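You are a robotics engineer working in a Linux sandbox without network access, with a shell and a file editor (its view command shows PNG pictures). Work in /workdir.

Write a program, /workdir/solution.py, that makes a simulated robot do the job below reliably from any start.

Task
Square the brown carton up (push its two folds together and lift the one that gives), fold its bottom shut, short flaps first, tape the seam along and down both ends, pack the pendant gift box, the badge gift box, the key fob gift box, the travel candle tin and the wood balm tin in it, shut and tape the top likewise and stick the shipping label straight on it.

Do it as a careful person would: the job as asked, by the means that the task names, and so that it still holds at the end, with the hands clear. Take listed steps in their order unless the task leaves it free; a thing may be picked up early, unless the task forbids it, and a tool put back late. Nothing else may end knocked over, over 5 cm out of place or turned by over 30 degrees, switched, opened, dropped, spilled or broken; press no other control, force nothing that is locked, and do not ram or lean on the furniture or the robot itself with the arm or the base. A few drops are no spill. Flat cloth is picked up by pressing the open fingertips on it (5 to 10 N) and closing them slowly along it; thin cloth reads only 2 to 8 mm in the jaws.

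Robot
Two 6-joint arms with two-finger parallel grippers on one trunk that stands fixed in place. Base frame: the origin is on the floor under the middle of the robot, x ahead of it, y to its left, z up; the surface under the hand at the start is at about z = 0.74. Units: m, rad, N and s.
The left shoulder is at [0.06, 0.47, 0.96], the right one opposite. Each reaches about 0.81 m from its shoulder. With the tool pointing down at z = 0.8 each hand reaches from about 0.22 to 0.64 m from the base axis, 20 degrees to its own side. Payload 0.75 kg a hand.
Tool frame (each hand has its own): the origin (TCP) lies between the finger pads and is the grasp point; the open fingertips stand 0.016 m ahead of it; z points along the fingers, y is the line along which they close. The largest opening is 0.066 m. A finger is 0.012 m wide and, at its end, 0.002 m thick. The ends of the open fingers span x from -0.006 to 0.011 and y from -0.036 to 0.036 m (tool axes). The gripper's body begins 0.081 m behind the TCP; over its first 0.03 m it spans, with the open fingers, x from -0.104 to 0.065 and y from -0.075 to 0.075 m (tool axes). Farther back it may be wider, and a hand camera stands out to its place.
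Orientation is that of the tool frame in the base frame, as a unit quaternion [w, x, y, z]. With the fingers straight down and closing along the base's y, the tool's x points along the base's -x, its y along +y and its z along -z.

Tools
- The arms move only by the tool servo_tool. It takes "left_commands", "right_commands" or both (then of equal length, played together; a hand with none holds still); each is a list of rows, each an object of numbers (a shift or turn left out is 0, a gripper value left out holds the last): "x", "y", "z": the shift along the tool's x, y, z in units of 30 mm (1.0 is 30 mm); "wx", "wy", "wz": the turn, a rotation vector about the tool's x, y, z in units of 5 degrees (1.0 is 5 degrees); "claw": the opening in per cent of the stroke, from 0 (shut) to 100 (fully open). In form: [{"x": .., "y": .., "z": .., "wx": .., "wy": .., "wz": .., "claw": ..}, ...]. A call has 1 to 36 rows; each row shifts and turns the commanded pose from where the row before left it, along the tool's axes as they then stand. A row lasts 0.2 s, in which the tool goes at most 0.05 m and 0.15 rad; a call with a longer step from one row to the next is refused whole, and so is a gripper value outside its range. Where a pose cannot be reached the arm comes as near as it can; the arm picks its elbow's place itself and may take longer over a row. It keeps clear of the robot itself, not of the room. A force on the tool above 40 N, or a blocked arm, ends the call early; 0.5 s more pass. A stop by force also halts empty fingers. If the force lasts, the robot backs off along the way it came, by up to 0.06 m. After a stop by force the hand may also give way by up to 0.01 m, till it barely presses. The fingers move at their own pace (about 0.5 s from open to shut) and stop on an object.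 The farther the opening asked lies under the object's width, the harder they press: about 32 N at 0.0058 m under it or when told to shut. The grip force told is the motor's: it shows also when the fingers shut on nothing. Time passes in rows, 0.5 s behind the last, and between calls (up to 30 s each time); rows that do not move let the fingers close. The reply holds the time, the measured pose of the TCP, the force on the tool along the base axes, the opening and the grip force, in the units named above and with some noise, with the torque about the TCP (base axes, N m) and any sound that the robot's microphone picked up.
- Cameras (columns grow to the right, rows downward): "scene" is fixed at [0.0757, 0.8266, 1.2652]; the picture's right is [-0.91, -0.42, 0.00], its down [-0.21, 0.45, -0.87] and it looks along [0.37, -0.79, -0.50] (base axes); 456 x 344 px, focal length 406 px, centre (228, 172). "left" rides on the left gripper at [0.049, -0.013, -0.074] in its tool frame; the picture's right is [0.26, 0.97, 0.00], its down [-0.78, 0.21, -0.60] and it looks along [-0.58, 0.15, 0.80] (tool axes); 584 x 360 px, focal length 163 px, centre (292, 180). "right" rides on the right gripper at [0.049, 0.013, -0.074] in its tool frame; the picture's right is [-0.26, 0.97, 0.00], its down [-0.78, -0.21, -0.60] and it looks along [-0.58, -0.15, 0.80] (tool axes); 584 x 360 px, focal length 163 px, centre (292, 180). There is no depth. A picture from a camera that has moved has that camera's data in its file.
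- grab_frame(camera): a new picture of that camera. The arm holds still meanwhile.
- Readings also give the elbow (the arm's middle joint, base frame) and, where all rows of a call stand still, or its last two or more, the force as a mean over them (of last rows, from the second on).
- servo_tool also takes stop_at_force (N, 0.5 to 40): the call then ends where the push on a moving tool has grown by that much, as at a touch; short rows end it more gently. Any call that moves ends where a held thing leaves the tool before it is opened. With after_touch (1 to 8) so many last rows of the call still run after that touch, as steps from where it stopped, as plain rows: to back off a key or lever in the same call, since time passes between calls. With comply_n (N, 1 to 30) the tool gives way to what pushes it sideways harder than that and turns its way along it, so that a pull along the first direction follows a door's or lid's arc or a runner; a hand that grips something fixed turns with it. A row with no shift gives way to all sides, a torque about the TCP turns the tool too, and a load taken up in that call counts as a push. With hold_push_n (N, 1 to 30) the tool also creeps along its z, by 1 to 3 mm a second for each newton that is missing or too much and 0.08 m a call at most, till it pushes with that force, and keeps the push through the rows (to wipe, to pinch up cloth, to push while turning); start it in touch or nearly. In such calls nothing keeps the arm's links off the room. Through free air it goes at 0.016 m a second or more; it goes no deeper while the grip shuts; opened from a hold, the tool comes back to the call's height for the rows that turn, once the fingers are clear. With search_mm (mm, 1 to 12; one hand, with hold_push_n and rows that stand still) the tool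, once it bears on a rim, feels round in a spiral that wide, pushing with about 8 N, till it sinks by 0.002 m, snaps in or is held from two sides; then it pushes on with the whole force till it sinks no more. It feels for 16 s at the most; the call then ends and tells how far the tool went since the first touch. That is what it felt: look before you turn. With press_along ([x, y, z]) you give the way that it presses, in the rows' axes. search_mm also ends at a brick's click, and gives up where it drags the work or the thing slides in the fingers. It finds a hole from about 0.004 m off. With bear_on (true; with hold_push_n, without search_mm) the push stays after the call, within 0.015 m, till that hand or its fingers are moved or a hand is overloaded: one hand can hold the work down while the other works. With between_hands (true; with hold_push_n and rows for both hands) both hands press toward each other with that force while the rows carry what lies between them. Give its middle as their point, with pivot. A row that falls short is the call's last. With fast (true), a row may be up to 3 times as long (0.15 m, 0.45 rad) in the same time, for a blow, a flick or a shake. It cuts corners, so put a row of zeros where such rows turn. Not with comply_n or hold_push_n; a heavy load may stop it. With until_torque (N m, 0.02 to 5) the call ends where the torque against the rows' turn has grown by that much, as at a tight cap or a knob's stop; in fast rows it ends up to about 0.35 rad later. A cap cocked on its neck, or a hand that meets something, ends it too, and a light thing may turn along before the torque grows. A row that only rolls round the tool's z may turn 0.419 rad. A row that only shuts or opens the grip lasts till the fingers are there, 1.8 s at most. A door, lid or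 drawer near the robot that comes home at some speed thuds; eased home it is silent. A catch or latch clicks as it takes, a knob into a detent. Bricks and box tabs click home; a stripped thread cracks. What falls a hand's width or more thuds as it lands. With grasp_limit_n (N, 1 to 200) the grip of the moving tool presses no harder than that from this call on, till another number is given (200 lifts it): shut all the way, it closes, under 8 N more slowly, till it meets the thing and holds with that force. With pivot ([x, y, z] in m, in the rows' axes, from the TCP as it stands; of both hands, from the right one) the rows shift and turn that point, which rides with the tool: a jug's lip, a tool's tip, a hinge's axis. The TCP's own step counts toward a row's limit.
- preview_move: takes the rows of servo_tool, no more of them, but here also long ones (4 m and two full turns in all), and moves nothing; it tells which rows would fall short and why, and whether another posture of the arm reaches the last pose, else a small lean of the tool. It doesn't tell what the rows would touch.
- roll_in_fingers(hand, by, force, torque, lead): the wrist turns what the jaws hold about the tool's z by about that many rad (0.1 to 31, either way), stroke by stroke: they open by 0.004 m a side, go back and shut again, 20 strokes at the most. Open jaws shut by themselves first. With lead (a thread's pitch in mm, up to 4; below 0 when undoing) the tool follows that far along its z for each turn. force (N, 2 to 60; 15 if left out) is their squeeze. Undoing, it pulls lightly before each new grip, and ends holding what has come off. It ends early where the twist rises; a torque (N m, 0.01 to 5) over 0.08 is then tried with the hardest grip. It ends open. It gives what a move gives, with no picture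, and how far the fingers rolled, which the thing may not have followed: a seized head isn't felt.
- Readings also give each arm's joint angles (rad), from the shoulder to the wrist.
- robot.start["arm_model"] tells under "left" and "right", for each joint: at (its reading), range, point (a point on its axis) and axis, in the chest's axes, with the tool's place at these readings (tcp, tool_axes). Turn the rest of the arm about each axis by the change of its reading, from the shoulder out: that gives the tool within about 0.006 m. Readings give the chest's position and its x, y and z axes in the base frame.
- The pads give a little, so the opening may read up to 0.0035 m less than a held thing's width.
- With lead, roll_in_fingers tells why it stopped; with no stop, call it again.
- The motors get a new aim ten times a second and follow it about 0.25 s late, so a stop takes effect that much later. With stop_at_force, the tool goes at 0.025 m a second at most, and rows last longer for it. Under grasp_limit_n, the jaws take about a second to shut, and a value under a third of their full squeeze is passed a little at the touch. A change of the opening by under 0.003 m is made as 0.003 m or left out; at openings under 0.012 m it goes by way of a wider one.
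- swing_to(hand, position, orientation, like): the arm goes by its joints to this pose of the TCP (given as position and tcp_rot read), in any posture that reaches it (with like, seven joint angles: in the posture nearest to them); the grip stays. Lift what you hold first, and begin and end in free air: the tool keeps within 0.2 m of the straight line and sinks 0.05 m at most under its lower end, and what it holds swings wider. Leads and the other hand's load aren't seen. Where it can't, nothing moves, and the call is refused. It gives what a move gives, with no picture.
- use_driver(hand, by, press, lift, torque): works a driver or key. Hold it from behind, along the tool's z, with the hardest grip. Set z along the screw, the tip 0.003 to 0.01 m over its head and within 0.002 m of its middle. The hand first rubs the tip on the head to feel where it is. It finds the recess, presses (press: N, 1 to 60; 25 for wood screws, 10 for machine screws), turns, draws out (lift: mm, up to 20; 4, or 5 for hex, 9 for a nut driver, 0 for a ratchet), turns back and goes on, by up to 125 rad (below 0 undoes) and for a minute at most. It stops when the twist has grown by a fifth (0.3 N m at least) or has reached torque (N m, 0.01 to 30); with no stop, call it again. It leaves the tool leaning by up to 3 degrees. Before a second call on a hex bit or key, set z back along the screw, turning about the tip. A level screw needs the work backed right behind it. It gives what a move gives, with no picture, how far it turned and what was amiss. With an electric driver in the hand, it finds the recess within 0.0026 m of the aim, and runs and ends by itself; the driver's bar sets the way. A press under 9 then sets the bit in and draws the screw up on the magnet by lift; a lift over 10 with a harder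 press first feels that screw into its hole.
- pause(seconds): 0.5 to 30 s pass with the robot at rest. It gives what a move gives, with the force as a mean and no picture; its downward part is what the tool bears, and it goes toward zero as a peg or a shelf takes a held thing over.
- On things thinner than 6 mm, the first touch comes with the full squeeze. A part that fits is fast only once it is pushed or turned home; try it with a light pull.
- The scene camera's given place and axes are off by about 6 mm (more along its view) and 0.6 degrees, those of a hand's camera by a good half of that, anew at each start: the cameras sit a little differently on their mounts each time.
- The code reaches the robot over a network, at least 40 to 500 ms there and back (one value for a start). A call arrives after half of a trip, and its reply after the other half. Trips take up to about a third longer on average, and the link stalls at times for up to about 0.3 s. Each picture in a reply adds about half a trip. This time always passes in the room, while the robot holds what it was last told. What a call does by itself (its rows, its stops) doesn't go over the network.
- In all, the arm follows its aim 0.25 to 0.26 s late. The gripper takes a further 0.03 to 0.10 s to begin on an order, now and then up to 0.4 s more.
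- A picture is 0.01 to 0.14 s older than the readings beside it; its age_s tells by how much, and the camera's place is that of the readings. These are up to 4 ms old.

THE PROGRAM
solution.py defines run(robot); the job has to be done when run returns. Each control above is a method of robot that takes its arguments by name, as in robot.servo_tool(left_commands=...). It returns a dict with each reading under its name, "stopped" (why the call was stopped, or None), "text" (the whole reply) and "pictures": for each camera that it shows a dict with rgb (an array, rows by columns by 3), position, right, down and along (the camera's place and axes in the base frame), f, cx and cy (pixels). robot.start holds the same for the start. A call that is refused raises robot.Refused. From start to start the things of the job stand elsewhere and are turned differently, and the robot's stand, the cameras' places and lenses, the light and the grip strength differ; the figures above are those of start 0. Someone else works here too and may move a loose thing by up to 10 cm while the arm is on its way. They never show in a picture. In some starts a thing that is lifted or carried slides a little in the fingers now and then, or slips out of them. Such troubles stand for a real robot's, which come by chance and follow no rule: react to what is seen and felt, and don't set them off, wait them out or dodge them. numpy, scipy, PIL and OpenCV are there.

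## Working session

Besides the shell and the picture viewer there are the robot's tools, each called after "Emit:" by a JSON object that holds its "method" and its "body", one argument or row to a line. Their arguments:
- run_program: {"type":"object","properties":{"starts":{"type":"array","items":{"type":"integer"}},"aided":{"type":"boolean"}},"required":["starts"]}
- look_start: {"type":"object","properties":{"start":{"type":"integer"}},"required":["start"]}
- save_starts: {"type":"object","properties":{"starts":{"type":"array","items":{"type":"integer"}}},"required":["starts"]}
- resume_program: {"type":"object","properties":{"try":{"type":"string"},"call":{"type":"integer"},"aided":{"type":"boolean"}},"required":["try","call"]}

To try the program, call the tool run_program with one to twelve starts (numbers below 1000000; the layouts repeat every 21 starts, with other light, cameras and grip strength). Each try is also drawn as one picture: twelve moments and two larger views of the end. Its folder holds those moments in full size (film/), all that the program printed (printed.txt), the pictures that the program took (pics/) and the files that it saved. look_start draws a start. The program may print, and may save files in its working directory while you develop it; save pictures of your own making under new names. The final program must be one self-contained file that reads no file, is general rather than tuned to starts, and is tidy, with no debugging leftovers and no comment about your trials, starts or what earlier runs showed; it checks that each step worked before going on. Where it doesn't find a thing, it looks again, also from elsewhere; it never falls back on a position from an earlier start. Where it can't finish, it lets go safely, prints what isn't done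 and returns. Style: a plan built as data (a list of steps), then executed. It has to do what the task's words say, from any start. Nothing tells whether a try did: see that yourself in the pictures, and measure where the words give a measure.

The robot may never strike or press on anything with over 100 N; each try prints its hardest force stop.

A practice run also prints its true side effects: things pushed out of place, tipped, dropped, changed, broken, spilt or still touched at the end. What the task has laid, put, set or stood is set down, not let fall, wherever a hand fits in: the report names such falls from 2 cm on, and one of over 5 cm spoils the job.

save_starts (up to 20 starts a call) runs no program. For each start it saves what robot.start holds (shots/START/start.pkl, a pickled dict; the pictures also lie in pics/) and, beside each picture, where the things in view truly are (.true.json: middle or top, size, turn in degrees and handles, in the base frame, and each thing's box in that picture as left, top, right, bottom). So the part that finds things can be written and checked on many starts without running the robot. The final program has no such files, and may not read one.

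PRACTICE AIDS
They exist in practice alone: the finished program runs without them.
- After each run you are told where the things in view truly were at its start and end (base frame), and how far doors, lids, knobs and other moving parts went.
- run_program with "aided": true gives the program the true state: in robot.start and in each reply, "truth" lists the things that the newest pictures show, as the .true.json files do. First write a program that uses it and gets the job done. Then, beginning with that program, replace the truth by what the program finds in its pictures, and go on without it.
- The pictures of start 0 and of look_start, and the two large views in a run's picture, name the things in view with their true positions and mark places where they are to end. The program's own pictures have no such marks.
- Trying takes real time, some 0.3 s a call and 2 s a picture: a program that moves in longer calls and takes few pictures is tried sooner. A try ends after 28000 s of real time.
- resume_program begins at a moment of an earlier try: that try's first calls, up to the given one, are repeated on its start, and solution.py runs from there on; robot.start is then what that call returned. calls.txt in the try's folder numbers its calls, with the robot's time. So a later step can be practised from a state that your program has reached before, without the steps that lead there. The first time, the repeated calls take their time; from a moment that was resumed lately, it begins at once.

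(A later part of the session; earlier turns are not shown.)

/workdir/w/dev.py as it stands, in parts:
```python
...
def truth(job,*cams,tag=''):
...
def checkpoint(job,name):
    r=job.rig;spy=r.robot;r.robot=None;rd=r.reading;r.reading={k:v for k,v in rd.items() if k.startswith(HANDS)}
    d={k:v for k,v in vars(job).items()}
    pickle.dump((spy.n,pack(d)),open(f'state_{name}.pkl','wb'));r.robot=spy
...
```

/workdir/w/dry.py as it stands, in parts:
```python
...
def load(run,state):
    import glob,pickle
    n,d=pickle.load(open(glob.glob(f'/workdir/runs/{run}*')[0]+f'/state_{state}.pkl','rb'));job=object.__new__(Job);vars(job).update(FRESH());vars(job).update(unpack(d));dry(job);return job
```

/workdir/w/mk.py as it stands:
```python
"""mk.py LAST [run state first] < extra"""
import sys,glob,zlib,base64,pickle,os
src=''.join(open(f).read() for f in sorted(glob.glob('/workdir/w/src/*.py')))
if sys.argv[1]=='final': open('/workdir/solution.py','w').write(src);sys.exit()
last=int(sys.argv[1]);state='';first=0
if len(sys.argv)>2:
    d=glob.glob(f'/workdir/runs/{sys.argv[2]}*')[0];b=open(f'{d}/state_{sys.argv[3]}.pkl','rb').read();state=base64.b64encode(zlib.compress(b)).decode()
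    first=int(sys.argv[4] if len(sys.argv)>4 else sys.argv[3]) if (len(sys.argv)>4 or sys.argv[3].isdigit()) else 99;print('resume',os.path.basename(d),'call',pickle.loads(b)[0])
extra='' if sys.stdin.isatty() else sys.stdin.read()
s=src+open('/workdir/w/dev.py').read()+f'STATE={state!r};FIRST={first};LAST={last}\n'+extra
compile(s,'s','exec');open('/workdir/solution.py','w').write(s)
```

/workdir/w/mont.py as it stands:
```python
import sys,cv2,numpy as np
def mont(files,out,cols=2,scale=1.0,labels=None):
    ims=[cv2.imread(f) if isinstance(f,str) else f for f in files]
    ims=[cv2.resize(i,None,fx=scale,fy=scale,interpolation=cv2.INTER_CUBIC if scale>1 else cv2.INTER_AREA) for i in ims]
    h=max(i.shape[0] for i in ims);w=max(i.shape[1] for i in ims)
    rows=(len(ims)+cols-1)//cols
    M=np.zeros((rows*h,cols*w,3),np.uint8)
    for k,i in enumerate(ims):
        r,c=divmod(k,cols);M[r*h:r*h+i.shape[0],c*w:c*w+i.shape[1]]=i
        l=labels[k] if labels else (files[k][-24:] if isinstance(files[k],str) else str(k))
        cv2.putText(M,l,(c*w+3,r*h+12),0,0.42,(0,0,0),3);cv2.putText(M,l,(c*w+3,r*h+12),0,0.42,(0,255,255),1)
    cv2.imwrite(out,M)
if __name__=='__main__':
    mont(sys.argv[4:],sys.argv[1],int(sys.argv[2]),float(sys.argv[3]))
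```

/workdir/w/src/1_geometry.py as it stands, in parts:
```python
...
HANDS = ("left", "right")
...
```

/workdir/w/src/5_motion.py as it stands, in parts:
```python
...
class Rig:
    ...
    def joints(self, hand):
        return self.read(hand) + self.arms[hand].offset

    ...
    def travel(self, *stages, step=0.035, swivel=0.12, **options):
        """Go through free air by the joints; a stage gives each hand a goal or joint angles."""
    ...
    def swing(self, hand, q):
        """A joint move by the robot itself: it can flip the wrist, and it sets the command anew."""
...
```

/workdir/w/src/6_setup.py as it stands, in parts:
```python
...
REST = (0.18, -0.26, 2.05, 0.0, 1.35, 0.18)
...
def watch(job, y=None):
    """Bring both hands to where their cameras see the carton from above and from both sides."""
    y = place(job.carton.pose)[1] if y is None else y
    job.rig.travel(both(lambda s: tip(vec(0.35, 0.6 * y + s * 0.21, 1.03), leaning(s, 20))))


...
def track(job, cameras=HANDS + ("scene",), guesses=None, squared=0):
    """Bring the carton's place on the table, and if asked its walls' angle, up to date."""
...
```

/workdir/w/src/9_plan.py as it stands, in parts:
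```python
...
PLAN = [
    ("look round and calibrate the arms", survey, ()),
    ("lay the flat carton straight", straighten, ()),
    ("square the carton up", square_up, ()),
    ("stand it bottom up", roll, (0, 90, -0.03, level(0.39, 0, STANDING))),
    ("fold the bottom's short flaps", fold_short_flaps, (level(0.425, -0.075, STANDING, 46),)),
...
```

```bash
cd /workdir; cat w/dry.py w/lib.py; ls runs | tail -12; ls runs/071*; cat shots/14/pics/000_scene.true.json | head -c 6000
```

```text
"""dry run of solution.py's plan on an ideal robot: checks reach, clearance"""
import sys,io,contextlib
sys.path.insert(0,'/workdir');sys.path.insert(0,'/workdir/w')
import solution as S,numpy as np
from solution import *
BODY=np.vstack([block((-.002,.008),(-.002,.002),(.016,)),block((-.02,.02),(-.078,.078),(-.071,-.096)),block((.04,.062),(-.03,.03),(-.071,-.091)),block((-.115,0),(-.02,.02),(-.094,-.139)),block((-.03,.03),(-.03,.03),(-.2,))])
SEEN=[];LOW=.76;NOM={'red tape gun':shift(.357,-.308,.769)@turn(Z,5)}
def TRY(f,*a):
    try: f(*a)
    except AttributeError: pass
import itertools
SG=np.array(list(itertools.product((1,-1),repeat=6)))
def phantom(h,q):
    T,p,l=chain(h,q);return norm(np.linalg.solve(np.c_[np.cross(l,place(T)-p),l],(SG*FRICTION*STIFFNESS).T)[:3],axis=0).max()
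def dry(job,verbose=True):
    rig=job.rig;rig.robot=type('R',(),dict(n=0,log=[],Refused=KeyError,T={}))()
    def play(self,tracks,claw=None,**o):
        out=[]
        for h,t in tracks.items():
            for q,g in t: self.arms[h].command(q,g)
            Q=np.array([q for q,g in t]);B=np.vstack([apply(forward(h,q),BODY[4:]) for q in Q]);r=max(norm(apply(forward(h,q),-Z*.2)-SHOULDER[h]) for q in Q)
            ph=max(phantom(h,q) for q in Q);m=min((Q-JOINT_LOW).min(),(JOINT_HIGH-Q).min());slab=B[B[:,0]<.165]
            w=[t_ for t_,c in((f'reach {r:.3f} phantom {ph:.0f}',ph>31),(f'margin {m:.2f}',m<.15),(f'q5 {abs(Q[:,4]).min():.2f}',abs(Q[:,4]).min()<.2),(f'low {B[:,2].min():.3f}',B[:,2].min()<LOW),('slab %.3f'%slab[:,2].min() if len(slab) else '',len(slab)>0 and slab[:,2].min()<.87),(f'far {B[:,0].max():.2f}',B[:,0].max()>.66 and abs(B[B[:,0]>.66][:,1]).min()<.22)) if c]
            if w: out.append(f"{h} {len(t)} rows to {place(t[-1][1].pose)*1e3} q {Q[-1].round(2).tolist()} "+' '.join(w))
            self.reading=dict(self.reading);self.reading[h+'_joint angles']=np.insert(Q[-1]-self.arms[h].offset,2,0)
        n=max(len(t) for t in tracks.values());d=min(np.linalg.norm(apply(forward('left',(tracks['left'][k][0] if 'left' in tracks else self.arms['left'].q)),BODY[4:])[:,None]-apply(forward('right',(tracks['right'][k][0] if 'right' in tracks else self.arms['right'].q)),BODY[4:])[None],axis=2).min() for k in range(n))
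        if d<.07: out.append(f'hands {d:.3f}')
        L=[f.lineno for f in __import__('traceback').extract_stack() if f.filename.endswith('solution.py')][:-1]
        if out and L not in SEEN: SEEN.append(L);print('  line',L,*out)
    def swing(self,h,q): self.arms[h].anchor(q)
    Rig.play=play;Rig.swing=swing;Rig.look=lambda s,c:None;Rig.call=lambda *a,**k:None
    S.approach=lambda job,hand,th,above: (job.rig.travel({hand:above(NOM[th.name])}),job.places.update({th.name:NOM[th.name]}),NOM[th.name])[2];Rig.gap=lambda s,h:.02
    S.st=S.truth=S.gun=S.see_gun=S.checkpoint=lambda *a,**k:None;S.bare_spots0=S.bare_spots;S.bare_spots=lambda job:(TRY(S.bare_spots0,job),[])[1];S.track=lambda *a,**k:True
def load(run,state):
    import glob,pickle
    n,d=pickle.load(open(glob.glob(f'/workdir/runs/{run}*')[0]+f'/state_{state}.pkl','rb'));job=object.__new__(Job);vars(job).update(FRESH());vars(job).update(unpack(d));dry(job);return job
import glob,pickle,time,sys,os
for f in sorted(glob.glob('/workdir/w/src/*.py')): exec(compile(open(f).read(),f,'exec'))
np.set_printoptions(suppress=True,linewidth=200,precision=2)
sys.path.insert(0,'/workdir/w')
from mont import mont
def j6(q): return np.array([q[i] for i in(0,1,3,4,5,6)])
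def mkview(pic,cam,white,joints=None):
    v=View(pic,white);v.camera=cam
    if cam!='scene': v.joints=inverse(cam,v.told@inv(MOUNT[cam]),joints) if 0 else joints;v.in_tool=inv(forward(cam,joints))@v.told
    return v
def overlay(v,shape,C,edge=None,scale=1):
    im=cv2.resize(v.rgb[...,::-1],None,fx=scale,fy=scale,interpolation=cv2.INTER_CUBIC)
    P=shape.points(C)
    for p in v.pixel(P[P[:,2]>.015]): cv2.circle(im,tuple(np.clip((p+.5)*scale,-9,9999).astype(int).tolist()),0,(255,0,0))
    if edge is not None:
        for p in edge: cv2.circle(im,tuple(((p+.5)*scale).astype(int).tolist()),1,(0,255,0))
    return im
BODY=np.vstack([block((-.002,.008),(-.035,.035),(.016,)),block((-.02,.02),(-.078,.078),(-.071,-.096)),block((.04,.062),(-.03,.03),(-.071,-.091)),block((-.115,0),(-.02,.02),(-.094,-.139)),block((-.03,.03),(-.03,.03),(-.2,))])
def loadviews(run):
    out=[]
    for d in pickle.load(open(glob.glob(f'/workdir/runs/{run}*')[0]+'/views.pkl','rb')):
        P=d['pose'];v=View(dict(rgb=d['rgb'],position=P[:3,3],right=P[:3,0],down=P[:3,1],along=P[:3,2],f=d['focal'],cx=d['centre'][0]+.5,cy=d['centre'][1]+.5),d['white'])
        v.camera=d['camera'];v.n=d['n'];v.truth={t['name']:t for t in d['truth']};v.tool=d['tool'];v.gap=d['gap'];out.append(v)
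    return out
def rectify(v,T,xs,ys,res=.0005,grid=.02,gamma=.8):
    us=np.arange(*xs,res);ws=np.arange(ys[1],ys[0],-res);U,W=np.meshgrid(us,ws)
    uv=v.pixel(v.local(apply(T,np.dstack([U,W,0*U])))).astype(np.float32)
    im=cv2.remap((255*(v.rgb[...,::-1]/255.)**gamma).astype(np.uint8),uv[...,0],uv[...,1],cv2.INTER_CUBIC)
    for u in np.arange(np.ceil(xs[0]/grid)*grid,xs[1]-res,grid):
        i=int((u-xs[0])/res);im[::5,i]=(255,0,0);cv2.putText(im,'%d'%round(u*1000),(i-12,25),0,.35,(0,0,0),1)
    for w in np.arange(np.ceil(ys[0]/grid)*grid,ys[1],grid):
        i=min(int((ys[1]-w)/res),len(ws)-1);im[i,::5]=(255,0,0);cv2.putText(im,'%d'%round(w*1000),(0,i),0,.35,(0,0,0),1)
    return im
061_start14
062_start14
063_start14
064_start14
065_start14
066_start14
067_start14
068_start14
069_start14
070_start14
071_start14
072_start14
calls.txt
film
film.png
log.pkl
pics
printed.txt
solution.py
state_taped.pkl
views.pkl
{"time_s": 0.0, "things": [{"name": "brown carton", "centre": [0.425, 0.105, 0.742], "size": [0.22, 0.101, 0.004], "yaw": -90.0, "tilt": 0, "foot_top_z": [0.74, 0.743]}, {"name": "pendant gift box", "centre": [0.31, 0.295, 0.753], "size": [0.06, 0.045, 0.026], "yaw": -86.0, "tilt": 0, "foot_top_z": [0.74, 0.766], "box": [140, 163, 166, 182]}, {"name": "brown carton inside", "top": [0.38, 0.105, 0.818], "size": [0.208, 0.138], "yaw": -90.0}, {"name": "badge gift box", "centre": [0.315, 0.39, 0.756], "size": [0.052, 0.052, 0.032], "yaw": -96.0, "tilt": 0, "foot_top_z": [0.74, 0.772], "box": [127, 151, 151, 170]}, {"name": "key fob gift box", "centre": [0.395, 0.3, 0.751], "size": [0.075, 0.046, 0.022], "yaw": -93.0, "tilt": 0, "foot_top_z": [0.74, 0.762], "box": [165, 156, 191, 175]}, {"name": "travel candle tin", "centre": [0.405, 0.4, 0.759], "size": [0.052,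 0.049, 0.038], "yaw": -90.0, "tilt": 0, "foot_top_z": [0.74, 0.778], "box": [155, 142, 172, 160]}, {"name": "wood balm tin", "centre": [0.435, -0.39, 0.752], "size": [0.046, 0.044, 0.024], "yaw": -90.0, "tilt": 0, "foot_top_z": [0.74, 0.764], "box": [387, 273, 417, 301]}, {"name": "shipping label", "centre": [0.54, 0.34, 0.815], "size": [0.076, 0.114, 0.0], "yaw": -90.0, "tilt": 0, "foot_top_z": [0.814, 0.816], "box": [198, 124, 222, 138]}, {"name": "brown carton back bottom flap", "centre": [0.336, -0.045, 0.751], "handles": [[0.306, -0.081, 0.751]], "moves": "turns", "axis": [0.0, -1.0, 0.0], "pivot": [0.374, -0.045, 0.751], "now": 0.0, "shut_open": [90.0, 0.0], "box": [197, 198, 267, 252]}, {"name": "brown carton right bottom flap", "centre": [0.34, -0.08, 0.744], "handles": [[0.31, -0.056, 0.744]], "moves": "turns", "axis": [0.0, 1.0, -0.03], "pivot": [0.378, -0.08, 0.744], "now": -0.0, "shut_open": [90.0, 0.0], "box": [215, 223, 267, 253]}, {"name": "brown carton front bottom flap", "centre": [0.336, 0.105, 0.742], "handles": [[0.306, 0.141, 0.742]], "moves": "turns", "axis": [0.0, 1.0, 0.0], "pivot": [0.374, 0.105, 0.742], "now": 0.0, "shut_open": [90.0, 0.0], "box": [165, 187, 219, 224]}, {"name": "brown carton back wall", "centre": [0.425, -0.045, 0.751], "moves": "turns", "axis": [-1.0, 0.0, 0.0], "pivot": [0.425, -0.155, 0.749], "now": 178.0, "shut_open": [90.0, 0.0], "box": [222, 186, 316, 225]}, {"name": "brown carton left bottom flap", "centre": [0.34, 0.14, 0.748], "handles": [[0.31, 0.116, 0.749]], "moves": "turns", "axis": [0.0, -1.0, 0.03], "pivot": [0.378, 0.14, 0.748], "now": 0.0, "shut_open": [90.0, 0.0], "box": [166, 178, 221, 207]}, {"name": "brown carton left wall", "centre": [0.425, 0.14, 0.748], "moves": "turns", "axis": [-1.0, 0.0, 0.0], "pivot":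 [0.425, 0.065, 0.749], "now": 2.0, "shut_open": [90.0, 0.0], "box": [190, 169, 250, 198]}, {"name": "brown carton back top flap", "centre": [0.514, -0.045, 0.751], "handles": [[0.544, -0.045, 0.751]], "moves": "turns", "axis": [0.0, 1.0, 0.0], "pivot": [0.476, -0.045, 0.751], "now": 0.0, "shut_open": [90.0, 0.0], "box": [253, 184, 336, 222]}, {"name": "label feeder", "centre": [0.566, 0.34, 0.777], "size": [0.12, 0.118, 0.075], "yaw": -90.0, "tilt": 0, "foot_top_z": [0.74, 0.815], "box": [194, 122, 242, 160]}]}
```

View /workdir/start0/pics/000_scene.png

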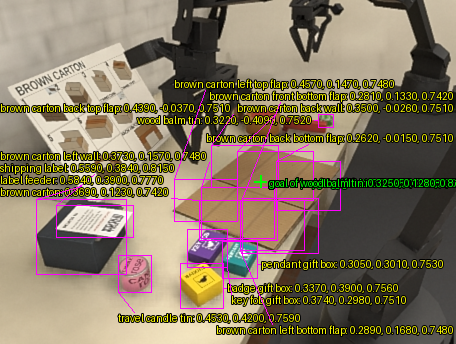

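```bash
cd /workdir; cat > /tmp/e.py <<'EOF'
def extra(job):
    rig=job.rig
    for h in HANDS: rig.swing(h,rig.joints(h))
    rig.travel({"left":REST,"right":REST},claw=100)
    watch(job);track(job);truth(job)
    for number in (7,8,9):
        name,action,arguments=PLAN[number]
        action(job,*arguments);print(f'[{number}] {name}: done, call {job.rig.robot.n}');checkpoint(job,number+1);truth(job)
EOF
python3 w/mk.py 9 071 taped < /tmp/e.py; tail -5 runs/071*/calls.txt
```

```text
resume 071_start14 call 233
271 461.6 s servo_tool
272 465.6 s servo_tool
273 466.0 s grab_frame
274 466.7 s grab_frame
275 467.3 s grab_frame
```

Emit:
{"method": "resume_program", "body": {
  "try": "071_start14",
  "call": 233,
  "aided": true
}}

```text
start 14: the program ran to its end; ended at 401 s after 5 calls; force stops 1, the hardest at 46 N; side effects: none; picture: runs/073_start14/film.png
truly, at the start (base frame, m): brown carton middle [0.425, 0.105, 0.742], turned -90.0 degrees; pendant gift box middle [0.31, 0.295, 0.753], turned -86.0 degrees; brown carton inside top [0.38, 0.105, 0.818], turned -90.0 degrees; badge gift box middle [0.315, 0.39, 0.756], turned -96.0 degrees; key fob gift box middle [0.395, 0.3, 0.751], turned -93.0 degrees; travel candle tin middle [0.405, 0.4, 0.759], turned -90.0 degrees; wood balm tin middle [0.435, -0.39, 0.752], turned -90.0 degrees; shipping label middle [0.54, 0.34, 0.815], turned -90.0 degrees; brown carton back bottom flap middle [0.336, -0.045, 0.751], turned to 0.0 degrees (shut 90.0, open 0.0); brown carton right bottom flap middle [0.34, -0.08, 0.744], turned to -0.0 degrees (shut 90.0, open 0.0); brown carton front bottom flap middle [0.336, 0.105, 0.742], turned to 0.0 degrees (shut 90.0, open 0.0);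 brown carton back wall middle [0.425, -0.045, 0.751], turned to 178.0 degrees (shut 90.0, open 0.0); brown carton left bottom flap middle [0.34, 0.14, 0.748], turned to 0.0 degrees (shut 90.0, open 0.0); brown carton left wall middle [0.425, 0.14, 0.748], turned to 2.0 degrees (shut 90.0, open 0.0); brown carton back top flap middle [0.514, -0.045, 0.751], turned to 0.0 degrees (shut 90.0, open 0.0); label feeder middle [0.566, 0.34, 0.777], turned -90.0 degrees
truly, at the end (base frame, m): brown carton middle [0.63, -0.171, 0.866], turned 4.0 degrees; pendant gift box middle [0.31, 0.295, 0.753], turned -86.0 degrees; brown carton inside top [0.625, -0.094, 0.911], turned 4.0 degrees; badge gift box middle [0.315, 0.39, 0.756], turned -96.0 degrees; key fob gift box middle [0.395, 0.3, 0.751], turned -93.0 degrees; travel candle tin middle [0.405, 0.4, 0.759], turned -90.0 degrees; wood balm tin middle [0.435, -0.39, 0.752], turned -90.0 degrees; shipping label middle [0.54, 0.34, 0.815], turned -90.0 degrees; brown carton left wall middle [0.516, -0.101, 0.866], turned to 87.4 degrees (shut 90.0, open 0.0); red tape gun middle [0.43, -0.1, 0.769], turned -98.0 degrees; brown carton left bottom flap middle [0.554, -0.1, 0.91], turned to 95.3 degrees (shut 90.0, open 0.0); brown carton left top flap middle [0.517, -0.101, 0.782], turned to 1.2 degrees (shut 90.0, open 0.0); brown carton back wall middle [0.627, -0.017, 0.866], turned to 92.6 degrees (shut 90.0, open 0.0); brown carton back bottom flap middle [0.629, -0.056, 0.917], turned to 90.4 degrees (shut 90.0, open 0.0); brown carton front bottom flap middle [0.627, -0.133, 0.917], turned to 90.3 degrees (shut 90.0, open 0.0); brown carton back top flap middle [0.627, -0.017, 0.778], turned to -1.1 degrees (shut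 90.0, open 0.0)
truly, parts that move: brown carton back bottom flap turns from 90 (shut) to 0 (open) degrees: 0 at the start, 0 to 90.5 on the way, 90.4 at the end; brown carton right bottom flap turns from 90 (shut) to 0 (open) degrees: -0 at the start, -0 to -0 on the way, -0 at the end; brown carton front bottom flap turns from 90 (shut) to 0 (open) degrees: 0 at the start, 0 to 90.5 on the way, 90.3 at the end; brown carton back wall turns from 90 (shut) to 0 (open) degrees: 178 at the start, 92.6 to 178 on the way, 92.6 at the end; brown carton left bottom flap turns from 90 (shut) to 0 (open) degrees: 0 at the start, 0 to 95.7 on the way, 95.3 at the end; brown carton left wall turns from 90 (shut) to 0 (open) degrees: 2 at the start, 2 to 87.4 on the way, 87.4 at the end; brown carton back top flap turns from 90 (shut) to 0 (open) degrees: 0 at the start, -1.1 to 0 on the way, -1.1 at the end; brown carton left top flap turns from 90 (shut) to 0 (open) degrees: 0 at the start, 0 to 1.2 on the way, 1.2 at the end
    # 236 heard: snap
    # 236 STOP stopped in row 7 (right hand): the force on the tool passed its limit at 46 N (the readings are from after the stop); the commanded pose is now the measured one
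FAILED at call 237 Refused it found no way there; nothing moved ['extra:1418', 'travel:739', 'play:1341', 'play:708', 'swing:746', 'call:636', 'f:1330', 'call:68', '_answer:54']
   >> 238  c [627.3 -95.2 866. ] yaw -267.7 est-true [ 29.4 213.5   0. ] -47.1 sq 87.5 wall 87.4 lb 95 bb 90 fb 90
```

```bash
cd /workdir; tail -c 2500 runs/071*/solution.py | grep -v '^STATE' | tail -40 | cut -c1-220; cut -c1-200 runs/071*/printed.txt | tail -40; sed -n 190,275p runs/071*/calls.txt | awk '{printf "%s:%s ", $1, $4}'
```

```text
aRsHvQQRTU4DigGKxzzz/VsqEc7pqauxcvUoPvXj11GTH1Dph8RX6OEZTA6pNJ4pRj5fAb2ympO9KrO5cfUw260Qd10EX1aNim9cHfD9/zvVlAU/LgDoqwY9f+OjijZrgfJUcnTaSWlHKlSK4h16IW6EMS5DpMbM1DyfXtM9YbMSa6WP57y8xDoG5U6OOX8VGQmTtEOG/tTr6Xbjbs7vThuYElti
def extra(job):
    rig=job.rig;rig.reading=rig.robot.start;print(rig.reading['text'][:600])
    rig.arms['right'].anchor(rig.read('right'),forward('right',rig.read('right')));st(job)
    see_gun(job);gun(job)
    def go(*a,step=.008,say=True):
        rig.move(rolling(job,*a),step=step,swivel=.05)
        if say: gun(job,'right')
    go(END+.015,TOP-.05,55,180);st(job);go(END+.015,TOP-.05,50,180);see_gun(job);see_gun(job);gun(job)
    for t in(46,42,38,34,30):
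        rig.sounds.clear();go(END+.004,TOP-.055,t,180,0)
        if any('snap' in s for s in rig.sounds): break
    go(END+.03,TOP-.05,t,180,say=False);go(END+.03,TOP+.04,t,180,step=.02)
    rig.nudge(left=Z*.001);rig.nudge(left=Z*.05+Y*.1);rig.travel({'left':REST},claw=100)
    rig.move(rolling(job,0,TOP+.05,10),rolling(job,-.17,TOP+.04,0),step=.025)
    put_gun_back(job);gun(job,'right')
    deck=job.carton.deck()
    rig.travel({'right':REST},claw=100)
    rig.travel({'right':tip(vec(0,-.17,.09),pointing(vec(.5,.5,-1),-Z)).moved(deck),'left':tip(vec(0,.17,.09),pointing(vec(0,-.5,-1),-Z)).moved(deck)})
    truth(job,'left','right','scene');checkpoint(job,'taped')
clock: 401.2
left_position: [0.4434, -0.004, 0.9323]
left_tcp_rot: [-0.087, -0.284, 0.865, -0.404]
left_wrist_force: [-1.9, 0.4, 2.6]
left_ft_torque: [0.01, -0.01, -0.02]
left_finger_gap: 0.0
left_grip_force: 16.4
left_joint angles: [0.723, 0.576, 0.0, 1.389, 0.911, 0.7, 0.777]
left_elbow: [0.22, 0.329, 1.1792]
right_position: [0.2428, 0.1105, 0.9322]
right_tcp_rot: [0.491, -0.479, 0.674, -0.275]
right_wrist_force: [0.8, -10.8, -3.8]
right_ft_torque: [0.28, 0.29, 0.16]
right_finger_gap: 0.0238
right_grip_force: 20.8
right_joint angles: [1.574, 0.916, 0.0, 0.958, -1.236, 1.368, 0.691]
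right_elb
   197  l miss [ 0.4  1.4 -1.4] [-0.2  0.1  0.1] F [-1.9  0.4  2.6] g0 r miss [0. 0. 0.] [ 0. -0. -0.] F [  0.8 -10.8  -3.8] g24
      gun [ 0.9 -0.2  0.8] [-1.7  0.2  7.9] +- [0.7 1.2 0.4] 106 0.74
   G 198  at -9,136,-117 e-t 3,1,1 t53 l2 y4 miss 0,0,0 F -7,-8,-4 g23.8
   G 200  at 2,142,-32 e-t 3,2,1 t54 l-0 y-0 miss 6,2,18 F 2,1,-9 g23.8
   200  l miss [ 0.4  1.4 -1.4] [-0.2  0.1  0.1] F [0.1 0.5 0. ] g0 r miss [ 3.   5.4 18.3] [ 0.9 -1.5  0.3] F [ 0.2  2.1 -9. ] g24
   G 202  at 2,142,-31 e-t 3,3,0 t50 l-0 y-0 miss 6,3,19 F 10,11,-4 g23.8
      gun [ 0.2 -0.  -1.8] [-1.3  0.2  0.1] +- [0.6 1.2 0.4] 115 0.77
      gun [ 0.1  0.  -0.8] [-0.4 -0.1 -0.1] +- [0.6 1.  0.3] 115 0.77
   G 204  at 3,141,-32 e-t -2,7,-1 t49 l0 y-1 miss 6,3,19 F 10,11,-4 g23.8
   G 206  at 7,126,-36 e-t -2,6,1 t46 l-1 y0 miss 5,1,20 F 10,9,-4 g23.8
   G 208  at 6,125,-34 e-t -1,8,-0 t43 l-1 y0 miss 6,2,20 F 10,9,-4 g23.8
   G 210  at 6,127,-35 e-t -1,6,0 t39 l-1 y0 miss 5,2,20 F 10,8,-5 g23.8
   G 212  at 6,127,-35 e-t -0,8,0 t35 l-1 y-0 miss 6,4,21 F 10,9,-4 g23.8
   G 214  at 6,129,-34 e-t -1,7,0 t31 l-1 y-0 miss 6,5,21 F 9,8,-3 g23.8
    # 216 heard: snap
   G 217  at 4,152,65 e-t -1,8,-0 t31 l-1 y-1 miss 4,2,25 F -9,-9,-10 g23.8
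      gun [-0.1  0.4  2.4] [-0.  -5.3 -6. ] +- [0.7 0.8 0.4] 96 0.80
   G 228  at -15,-290,-150 e-t -19,1,114 t90 l90 y0 miss 9,0,19 F 3,-1,-4 g45.8
   >> 233  c [413.8 -77.5 866.1] yaw 44.7 est-true [ 1.6  3.1 -0.1] 0.5 sq 87.5 wall 87.4 bb 90 lb 96 fb 90 rb 95
190:servo_tool 191:grab_frame 192:servo_tool 193:grab_frame 194:servo_tool 195:servo_tool 196:grab_frame 197:grab_frame 198:servo_tool 199:servo_tool 200:servo_tool 201:servo_tool 202:grab_frame 203:servo_tool 204:servo_tool 205:servo_tool 206:servo_tool 207:servo_tool 208:servo_tool 209:servo_tool 210:grab_frame 211:servo_tool 212:servo_tool 213:servo_tool 214:grab_frame 215:servo_tool 216:servo_tool 217:servo_tool 218:servo_tool 219:servo_tool 220:servo_tool 221:servo_tool 222:grab_frame 223:servo_tool 224:servo_tool 225:servo_tool 226:servo_tool 227:grab_frame 228:servo_tool 229:servo_tool 230:servo_tool 231:servo_tool 232:servo_tool 233:servo_tool 234:servo_tool 235:servo_tool 236:servo_tool 237:grab_frame 238:servo_tool 239:servo_tool 240:grab_frame 241:servo_tool 242:grab_frame 243:servo_tool 244:grab_frame 245:grab_frame 246:grab_frame 247:servo_tool 248:grab_frame 249:servo_tool 250:grab_frame 251:servo_tool 252:grab_frame 253:servo_tool 254:grab_frame 255:servo_tool 256:grab_frame 257:servo_tool 258:servo_tool 259:grab_frame 260:servo_tool 261:servo_tool 262:servo_tool 263:servo_tool 264:servo_tool 265:grab_frame 266:servo_tool 267:servo_tool 268:servo_tool 269:servo_tool 270:grab_frame 271:servo_tool 272:servo_tool 273:grab_frame 274:grab_frame 275:grab_frame 
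```

View /workdir/runs/073_start14/film.png

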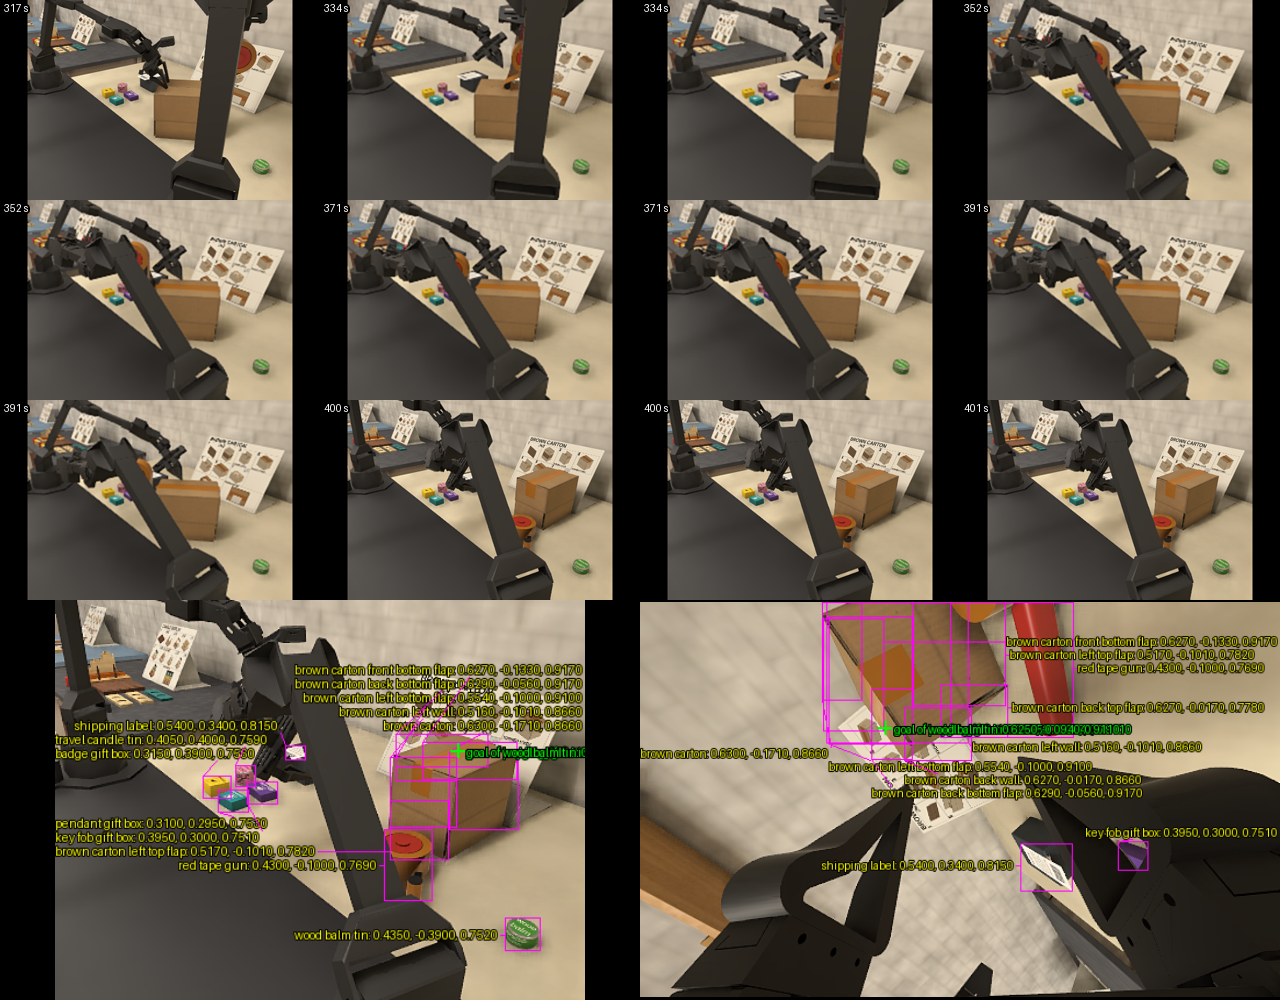

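```bash
cd /workdir; python3 - <<'EOF'
import pickle
p='runs/071_start14/state_taped.pkl';n,d=pickle.load(open(p,'rb'));pickle.dump((275,d),open(p,'wb'))
EOF
python3 w/mk.py 9 071 taped < /tmp/e.py
```

```text
resume 071_start14 call 275
```

Emit:
{"method": "resume_program", "body": {
  "try": "071_start14",
  "call": 275,
  "aided": true
}}

```text
start 14: the program ran to its end; ended at 545 s after 38 calls; force stops 3, the hardest at 51 N; side effects: order gun is still touched; picture: runs/074_start14/film.png
truly, at the start (base frame, m): brown carton middle [0.425, 0.105, 0.742], turned -90.0 degrees; pendant gift box middle [0.31, 0.295, 0.753], turned -86.0 degrees; brown carton inside top [0.38, 0.105, 0.818], turned -90.0 degrees; badge gift box middle [0.315, 0.39, 0.756], turned -96.0 degrees; key fob gift box middle [0.395, 0.3, 0.751], turned -93.0 degrees; travel candle tin middle [0.405, 0.4, 0.759], turned -90.0 degrees; wood balm tin middle [0.435, -0.39, 0.752], turned -90.0 degrees; shipping label middle [0.54, 0.34, 0.815], turned -90.0 degrees; brown carton back bottom flap middle [0.336, -0.045, 0.751], turned to 0.0 degrees (shut 90.0, open 0.0); brown carton right bottom flap middle [0.34, -0.08, 0.744], turned to -0.0 degrees (shut 90.0, open 0.0); brown carton front bottom flap middle [0.336, 0.105, 0.742], turned to 0.0 degrees (shut 90.0, open 0.0); brown carton back wall middle [0.425, -0.045, 0.751], turned to 178.0 degrees (shut 90.0, open 0.0); brown carton left bottom flap middle [0.34, 0.14, 0.748], turned to 0.0 degrees (shut 90.0, open 0.0); brown carton left wall middle [0.425, 0.14, 0.748], turned to 2.0 degrees (shut 90.0, open 0.0); brown carton back top flap middle [0.514, -0.045, 0.751], turned to 0.0 degrees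 (shut 90.0, open 0.0); label feeder middle [0.566, 0.34, 0.777], turned -90.0 degrees
truly, at the end (base frame, m): brown carton middle [0.411, 0.002, 0.742], turned -90.0 degrees; pendant gift box middle [0.31, 0.295, 0.753], turned -86.0 degrees; brown carton inside top [0.367, 0.003, 0.818], turned -90.0 degrees; badge gift box middle [0.315, 0.39, 0.756], turned -96.0 degrees; key fob gift box middle [0.395, 0.3, 0.751], turned -93.0 degrees; travel candle tin middle [0.405, 0.4, 0.759], turned -90.0 degrees; wood balm tin middle [0.435, -0.39, 0.752], turned -90.0 degrees; shipping label middle [0.54, 0.34, 0.815], turned -90.0 degrees; brown carton left wall middle [0.412, 0.111, 0.819], turned to 87.5 degrees (shut 90.0, open 0.0); brown carton left top flap middle [0.497, 0.11, 0.819], turned to 0.0 degrees (shut 90.0, open 0.0); brown carton right wall middle [0.411, -0.113, 0.819], turned to 87.5 degrees (shut 90.0, open 0.0); brown carton right top flap middle [0.495, -0.113, 0.818], turned to -0.0 degrees (shut 90.0, open 0.0); brown carton left bottom flap middle [0.368, 0.073, 0.817], turned to 94.0 degrees (shut 90.0, open 0.0); brown carton right bottom flap middle [0.367, -0.074, 0.82], turned to 93.7 degrees (shut 90.0, open 0.0); brown carton back wall middle [0.411, -0.004, 0.895], turned to 92.5 degrees (shut 90.0, open 0.0); brown carton back top flap middle [0.5, -0.005, 0.894], turned to 1.5 degrees (shut 90.0, open 0.0)
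truly, parts that move: brown carton back bottom flap turns from 90 (shut) to 0 (open) degrees: 0 at the start, 0 to 90.4 on the way, 90.4 at the end; brown carton right bottom flap turns from 90 (shut) to 0 (open) degrees: -0 at the start, -0 to 95.3 on the way, 93.7 at the end; brown carton front bottom flap turns from 90 (shut) to 0 (open) degrees: 0 at the start, 0 to 90.3 on the way, 90.3 at the end; brown carton back wall turns from 90 (shut) to 0 (open) degrees: 178 at the start, 92.5 to 178 on the way, 92.5 at the end; brown carton left bottom flap turns from 90 (shut) to 0 (open) degrees: 0 at the start, 0 to 95.7 on the way, 94 at the end; brown carton left wall turns from 90 (shut) to 0 (open) degrees: 2 at the start, 2 to 87.5 on the way, 87.5 at the end; brown carton back top flap turns from 90 (shut) to 0 (open) degrees: 0 at the start, 0 to 1.5 on the way, 1.5 at the end; brown carton right wall turns from 90 (shut) to 0 (open) degrees: 87.4 at the start, 87.4 to 87.5 on the way, 87.5 at the end
      match [ 0.1 -0.5  0.4 -0. ] [0.3 0.4 0.3 0. ] 447 0.91
   >> 282  c [413.  -77.4 866.1] yaw 44.6 est-true [ 1.9  2.  -0.1] 1.0 sq 87.5 wall 87.4 lb 96 bb 90 fb 90 rb 95
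      match [-1.3 -6.9  4.5  0. ] [0.3 0.6 0.2 0. ] 707 0.97
[7] turn the carton straight: done, call 290
   >> 290  c [409.5  -8.7 866.2] yaw 3.3 est-true [-0.5  1.8 -0.2] 1.2 sq 87.5 wall 87.4 lb 96 bb 90 fb 90 rb 95
      match [ 0.8  1.2 -0.1 -0.8] [0.3 0.7 0.2 0.5] 662 0.92
[8] lay it on its side: done, call 304
   >> 304  c [411.5  -1.  818.6] yaw -0.5 est-true [-0.7  1.8 -0.1] 0.4 sq 87.2 wall 87.5 lb 94 bb 90 fb 90 rb 94
    # 307 STOP stopped in row 1 (right hand): the force on the tool passed its limit at 51 N (the readings are from after the stop); the commanded pose is now the measured one
    # 310 STOP stopped in row 1 (right hand): the force on the tool passed its limit at 40 N (the readings are from after the stop); the commanded pose is now the measured one
FAILED at call 312 Blocked stopped in row 1 (right hand): the force on the tool passed its limit at 40 N (the readings are from after the stop); the commanded pose is now the measured one ['extra:1422', 'roll:1010', 'settle:772', 'hold:754', 'play:1341', 'play:711']
   >> 313  c [411.5  -1.7 818.8] yaw -0.4 est-true [-0.7  2.5 -0.3] 0.3 sq 87.2 wall 87.5 lb 94 bb 90 rb 94
```

View /workdir/runs/074_start14/film.png

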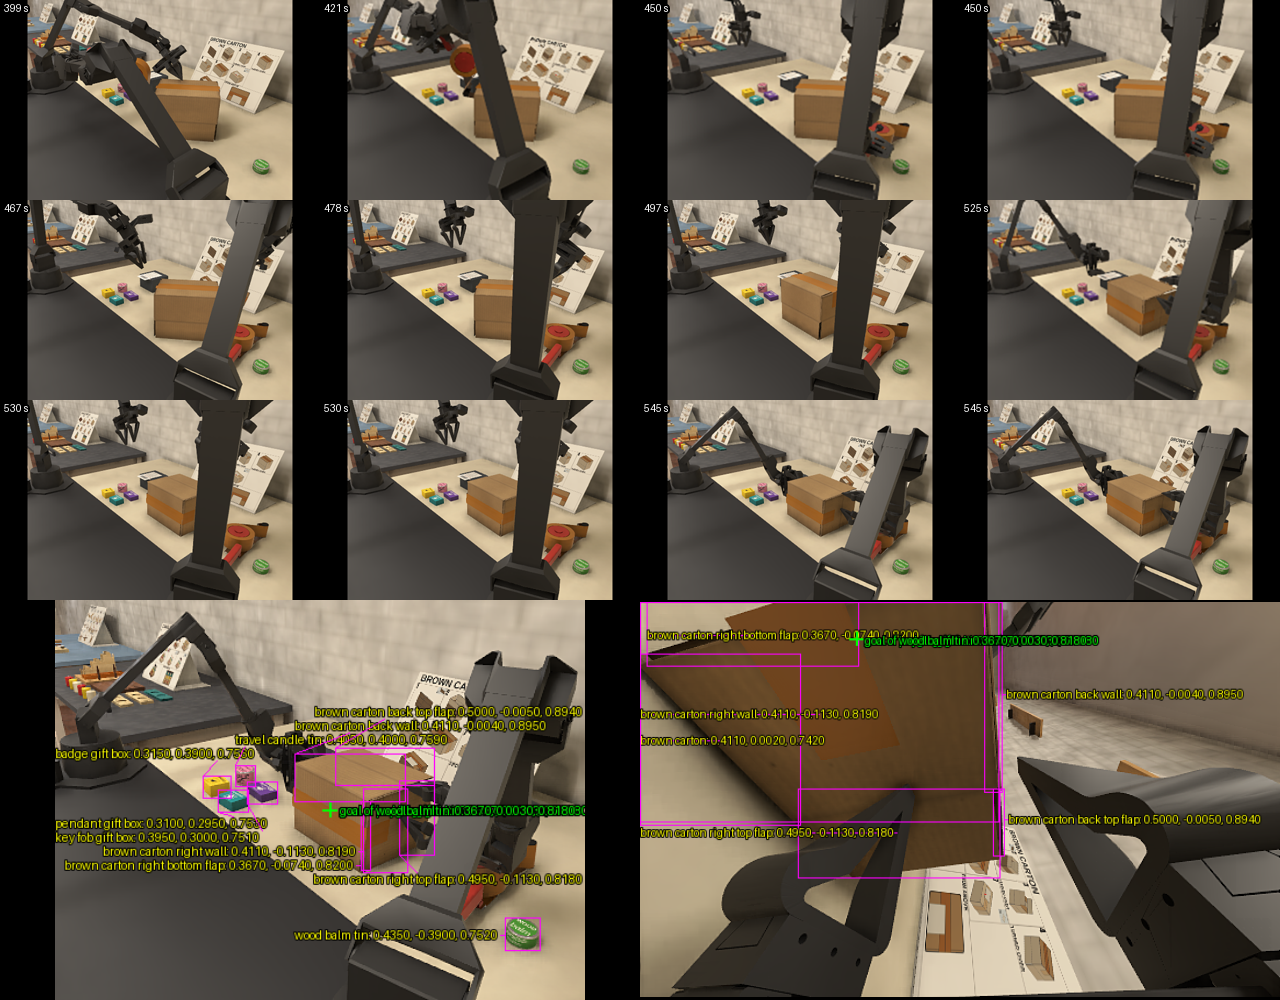

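```bash
cd /workdir; python3 - <<'EOF'
import json,glob
for s in (0,1,2,3,4):
    T={}
    for f in glob.glob(f'shots/{s}/pics/*.true.json'):
        for t in json.load(open(f))['things']: T[t['name']]=t
    print(s,*[f"\n   {k[:16]:16} {t.get('centre')} {t.get('yaw')} {t.get('size')}" for k,t in sorted(T.items()) if not k.startswith('brown carton ') ])
EOF
```

```text
0 
   badge gift box   [0.337, 0.39, 0.756] -115.0 [0.052, 0.052, 0.032] 
   brown carton     [0.369, 0.123, 0.742] -97.0 [0.22, 0.101, 0.004] 
   key fob gift box [0.374, 0.298, 0.751] -90.0 [0.075, 0.046, 0.022] 
   label feeder     [0.584, 0.39, 0.777] -76.0 [0.12, 0.118, 0.075] 
   pendant gift box [0.305, 0.301, 0.753] -88.0 [0.06, 0.045, 0.026] 
   shipping label   [0.559, 0.384, 0.815] -76.0 [0.076, 0.114, 0.0] 
   travel candle ti [0.453, 0.42, 0.759] -74.0 [0.052, 0.049, 0.038] 
   wood balm tin    [0.322, -0.409, 0.752] -76.0 [0.046, 0.044, 0.024]
1 
   badge gift box   [0.294, 0.399, 0.756] -114.0 [0.052, 0.052, 0.032] 
   brown carton     [0.396, 0.104, 0.742] -77.0 [0.22, 0.101, 0.004] 
   key fob gift box [0.428, 0.289, 0.751] -84.0 [0.075, 0.046, 0.022] 
   label feeder     [0.542, 0.386, 0.777] -98.0 [0.12, 0.118, 0.075] 
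   pendant gift box [0.313, 0.293, 0.753] -87.0 [0.06, 0.045, 0.026] 
   shipping label   [0.516, 0.389, 0.815] -98.0 [0.076, 0.114, 0.0] 
   travel candle ti [0.387, 0.386, 0.759] -90.0 [0.052, 0.049, 0.038] 
   wood balm tin    [0.414, -0.441, 0.752] -93.0 [0.046, 0.044, 0.024]
2 
   badge gift box   [0.441, 0.414, 0.756] -115.0 [0.052, 0.052, 0.032] 
   brown carton     [0.48, 0.103, 0.742] -115.0 [0.22, 0.101, 0.004] 
   key fob gift box [0.484, 0.3, 0.751] -106.0 [0.075, 0.046, 0.022] 
   pendant gift box [0.355, 0.309, 0.753] -100.0 [0.06, 0.045, 0.026] 
   shipping label   [0.675, 0.254, 0.815] -87.0 [0.076, 0.114, 0.0] 
   travel candle ti [0.577, 0.385, 0.759] -77.0 [0.052, 0.049, 0.038] 
   wood balm tin    [0.595, -0.412, 0.752] -123.0 [0.046, 0.044, 0.024]
3 
   badge gift box   [0.292, 0.403, 0.756] -103.0 [0.052, 0.052, 0.032] 
   brown carton     [0.391, 0.121, 0.742] -74.0 [0.22, 0.101, 0.004] 
   key fob gift box [0.441, 0.336, 0.751] -98.0 [0.075, 0.046, 0.022] 
   label feeder     [0.577, 0.353, 0.777] -60.0 [0.12, 0.118, 0.075] 
   pendant gift box [0.346, 0.309, 0.753] -72.0 [0.06, 0.045, 0.026] 
   shipping label   [0.555, 0.34, 0.815] -60.0 [0.076, 0.114, 0.0] 
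   travel candle ti [0.418, 0.423, 0.759] -100.0 [0.052, 0.049, 0.038] 
   wood balm tin    [0.551, -0.4, 0.752] -93.0 [0.046, 0.044, 0.024]
4 
   badge gift box   [0.315, 0.39, 0.756] -96.0 [0.052, 0.052, 0.032] 
   brown carton     [0.425, 0.105, 0.742] -90.0 [0.22, 0.101, 0.004] 
   key fob gift box [0.395, 0.3, 0.751] -93.0 [0.075, 0.046, 0.022] 
   label feeder     [0.566, 0.34, 0.777] -90.0 [0.12, 0.118, 0.075] 
   pendant gift box [0.31, 0.295, 0.753] -86.0 [0.06, 0.045, 0.026] 
   shipping label   [0.54, 0.34, 0.815] -90.0 [0.076, 0.114, 0.0] 
   travel candle ti [0.405, 0.4, 0.759] -90.0 [0.052, 0.049, 0.038] 
   wood balm tin    [0.435, -0.39, 0.752] -90.0 [0.046, 0.044, 0.024]
```

```bash
cd /workdir; ls runs | tr '\n' ' '; grep -l "red tape gun" shots/*/pics/*.json runs/*start[0-3]/pics/*.json 2>/dev/null | head; python3 - <<'EOF'
import glob,pickle
for f in sorted(glob.glob('runs/*start[0-3]/views.pkl')):
    try: V=pickle.load(open(f,'rb'))
    except Exception as e: continue
    g=[t for d in V if isinstance(d,dict) for t in d.get('truth',[]) if t['name']=='red tape gun']
    print(f,g[:1])
EOF
grep -h -o "red tape gun[^;]*" runs/*start[0-3]/printed.txt | head
```

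```text
003_start4 004_start4 005_start4 006_start14 007_start14 008_start16 009_start16 010_start16 011_start16 012_start16 013_start16 014_start16 015_start16 016_start16 017_start16 018_start16 019_start14 020_start14 021_start14 022_start14 023_start14 024_start14 025_start14 026_start14 027_start14 028_start14 029_start14 030_start14 031_start14 032_start14 033_start14 034_start14 035_start14 036_start14 037_start14 038_start14 039_start14 040_start14 041_start14 042_start14 043_start14 044_start14 045_start14 046_start14 047_start14 048_start14 048_start16 048_start5 048_start7 049_start14 049_start2 049_start3 050_start14 050_start3 051_start14 052_start14 053_start14 054_start14 055_start14 056_start14 057_start14 058_start14 059_start14 060_start14 061_start14 062_start14 063_start14 064_start14 065_start14 066_start14 067_start14 068_start14 069_start14 070_start14 071_start14 072_start14 073_start14 074_start14 runs/049_start2/views.pkl [{'name': 'red tape gun', 'centre': [0.499, -0.283, 0.769], 'size': [0.307, 0.125, 0.058], 'yaw': 5.0, 'tilt': 0, 'foot_top_z': [0.74, 0.798], 'handles': [[0.407, -0.308, 0.769]]}]
runs/049_start3/views.pkl [{'name': 'red tape gun', 'centre': [0.449, -0.283, 0.769], 'size': [0.307, 0.125, 0.058], 'yaw': 5.0, 'tilt': 0, 'foot_top_z': [0.74, 0.798], 'handles': [[0.357, -0.308, 0.769]]}]
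runs/050_start3/views.pkl [{'name': 'red tape gun', 'centre': [0.449, -0.283, 0.769], 'size': [0.307, 0.125, 0.058], 'yaw': 5.0, 'tilt': 0, 'foot_top_z': [0.74, 0.798], 'handles': [[0.357, -0.308, 0.769]]}]
```

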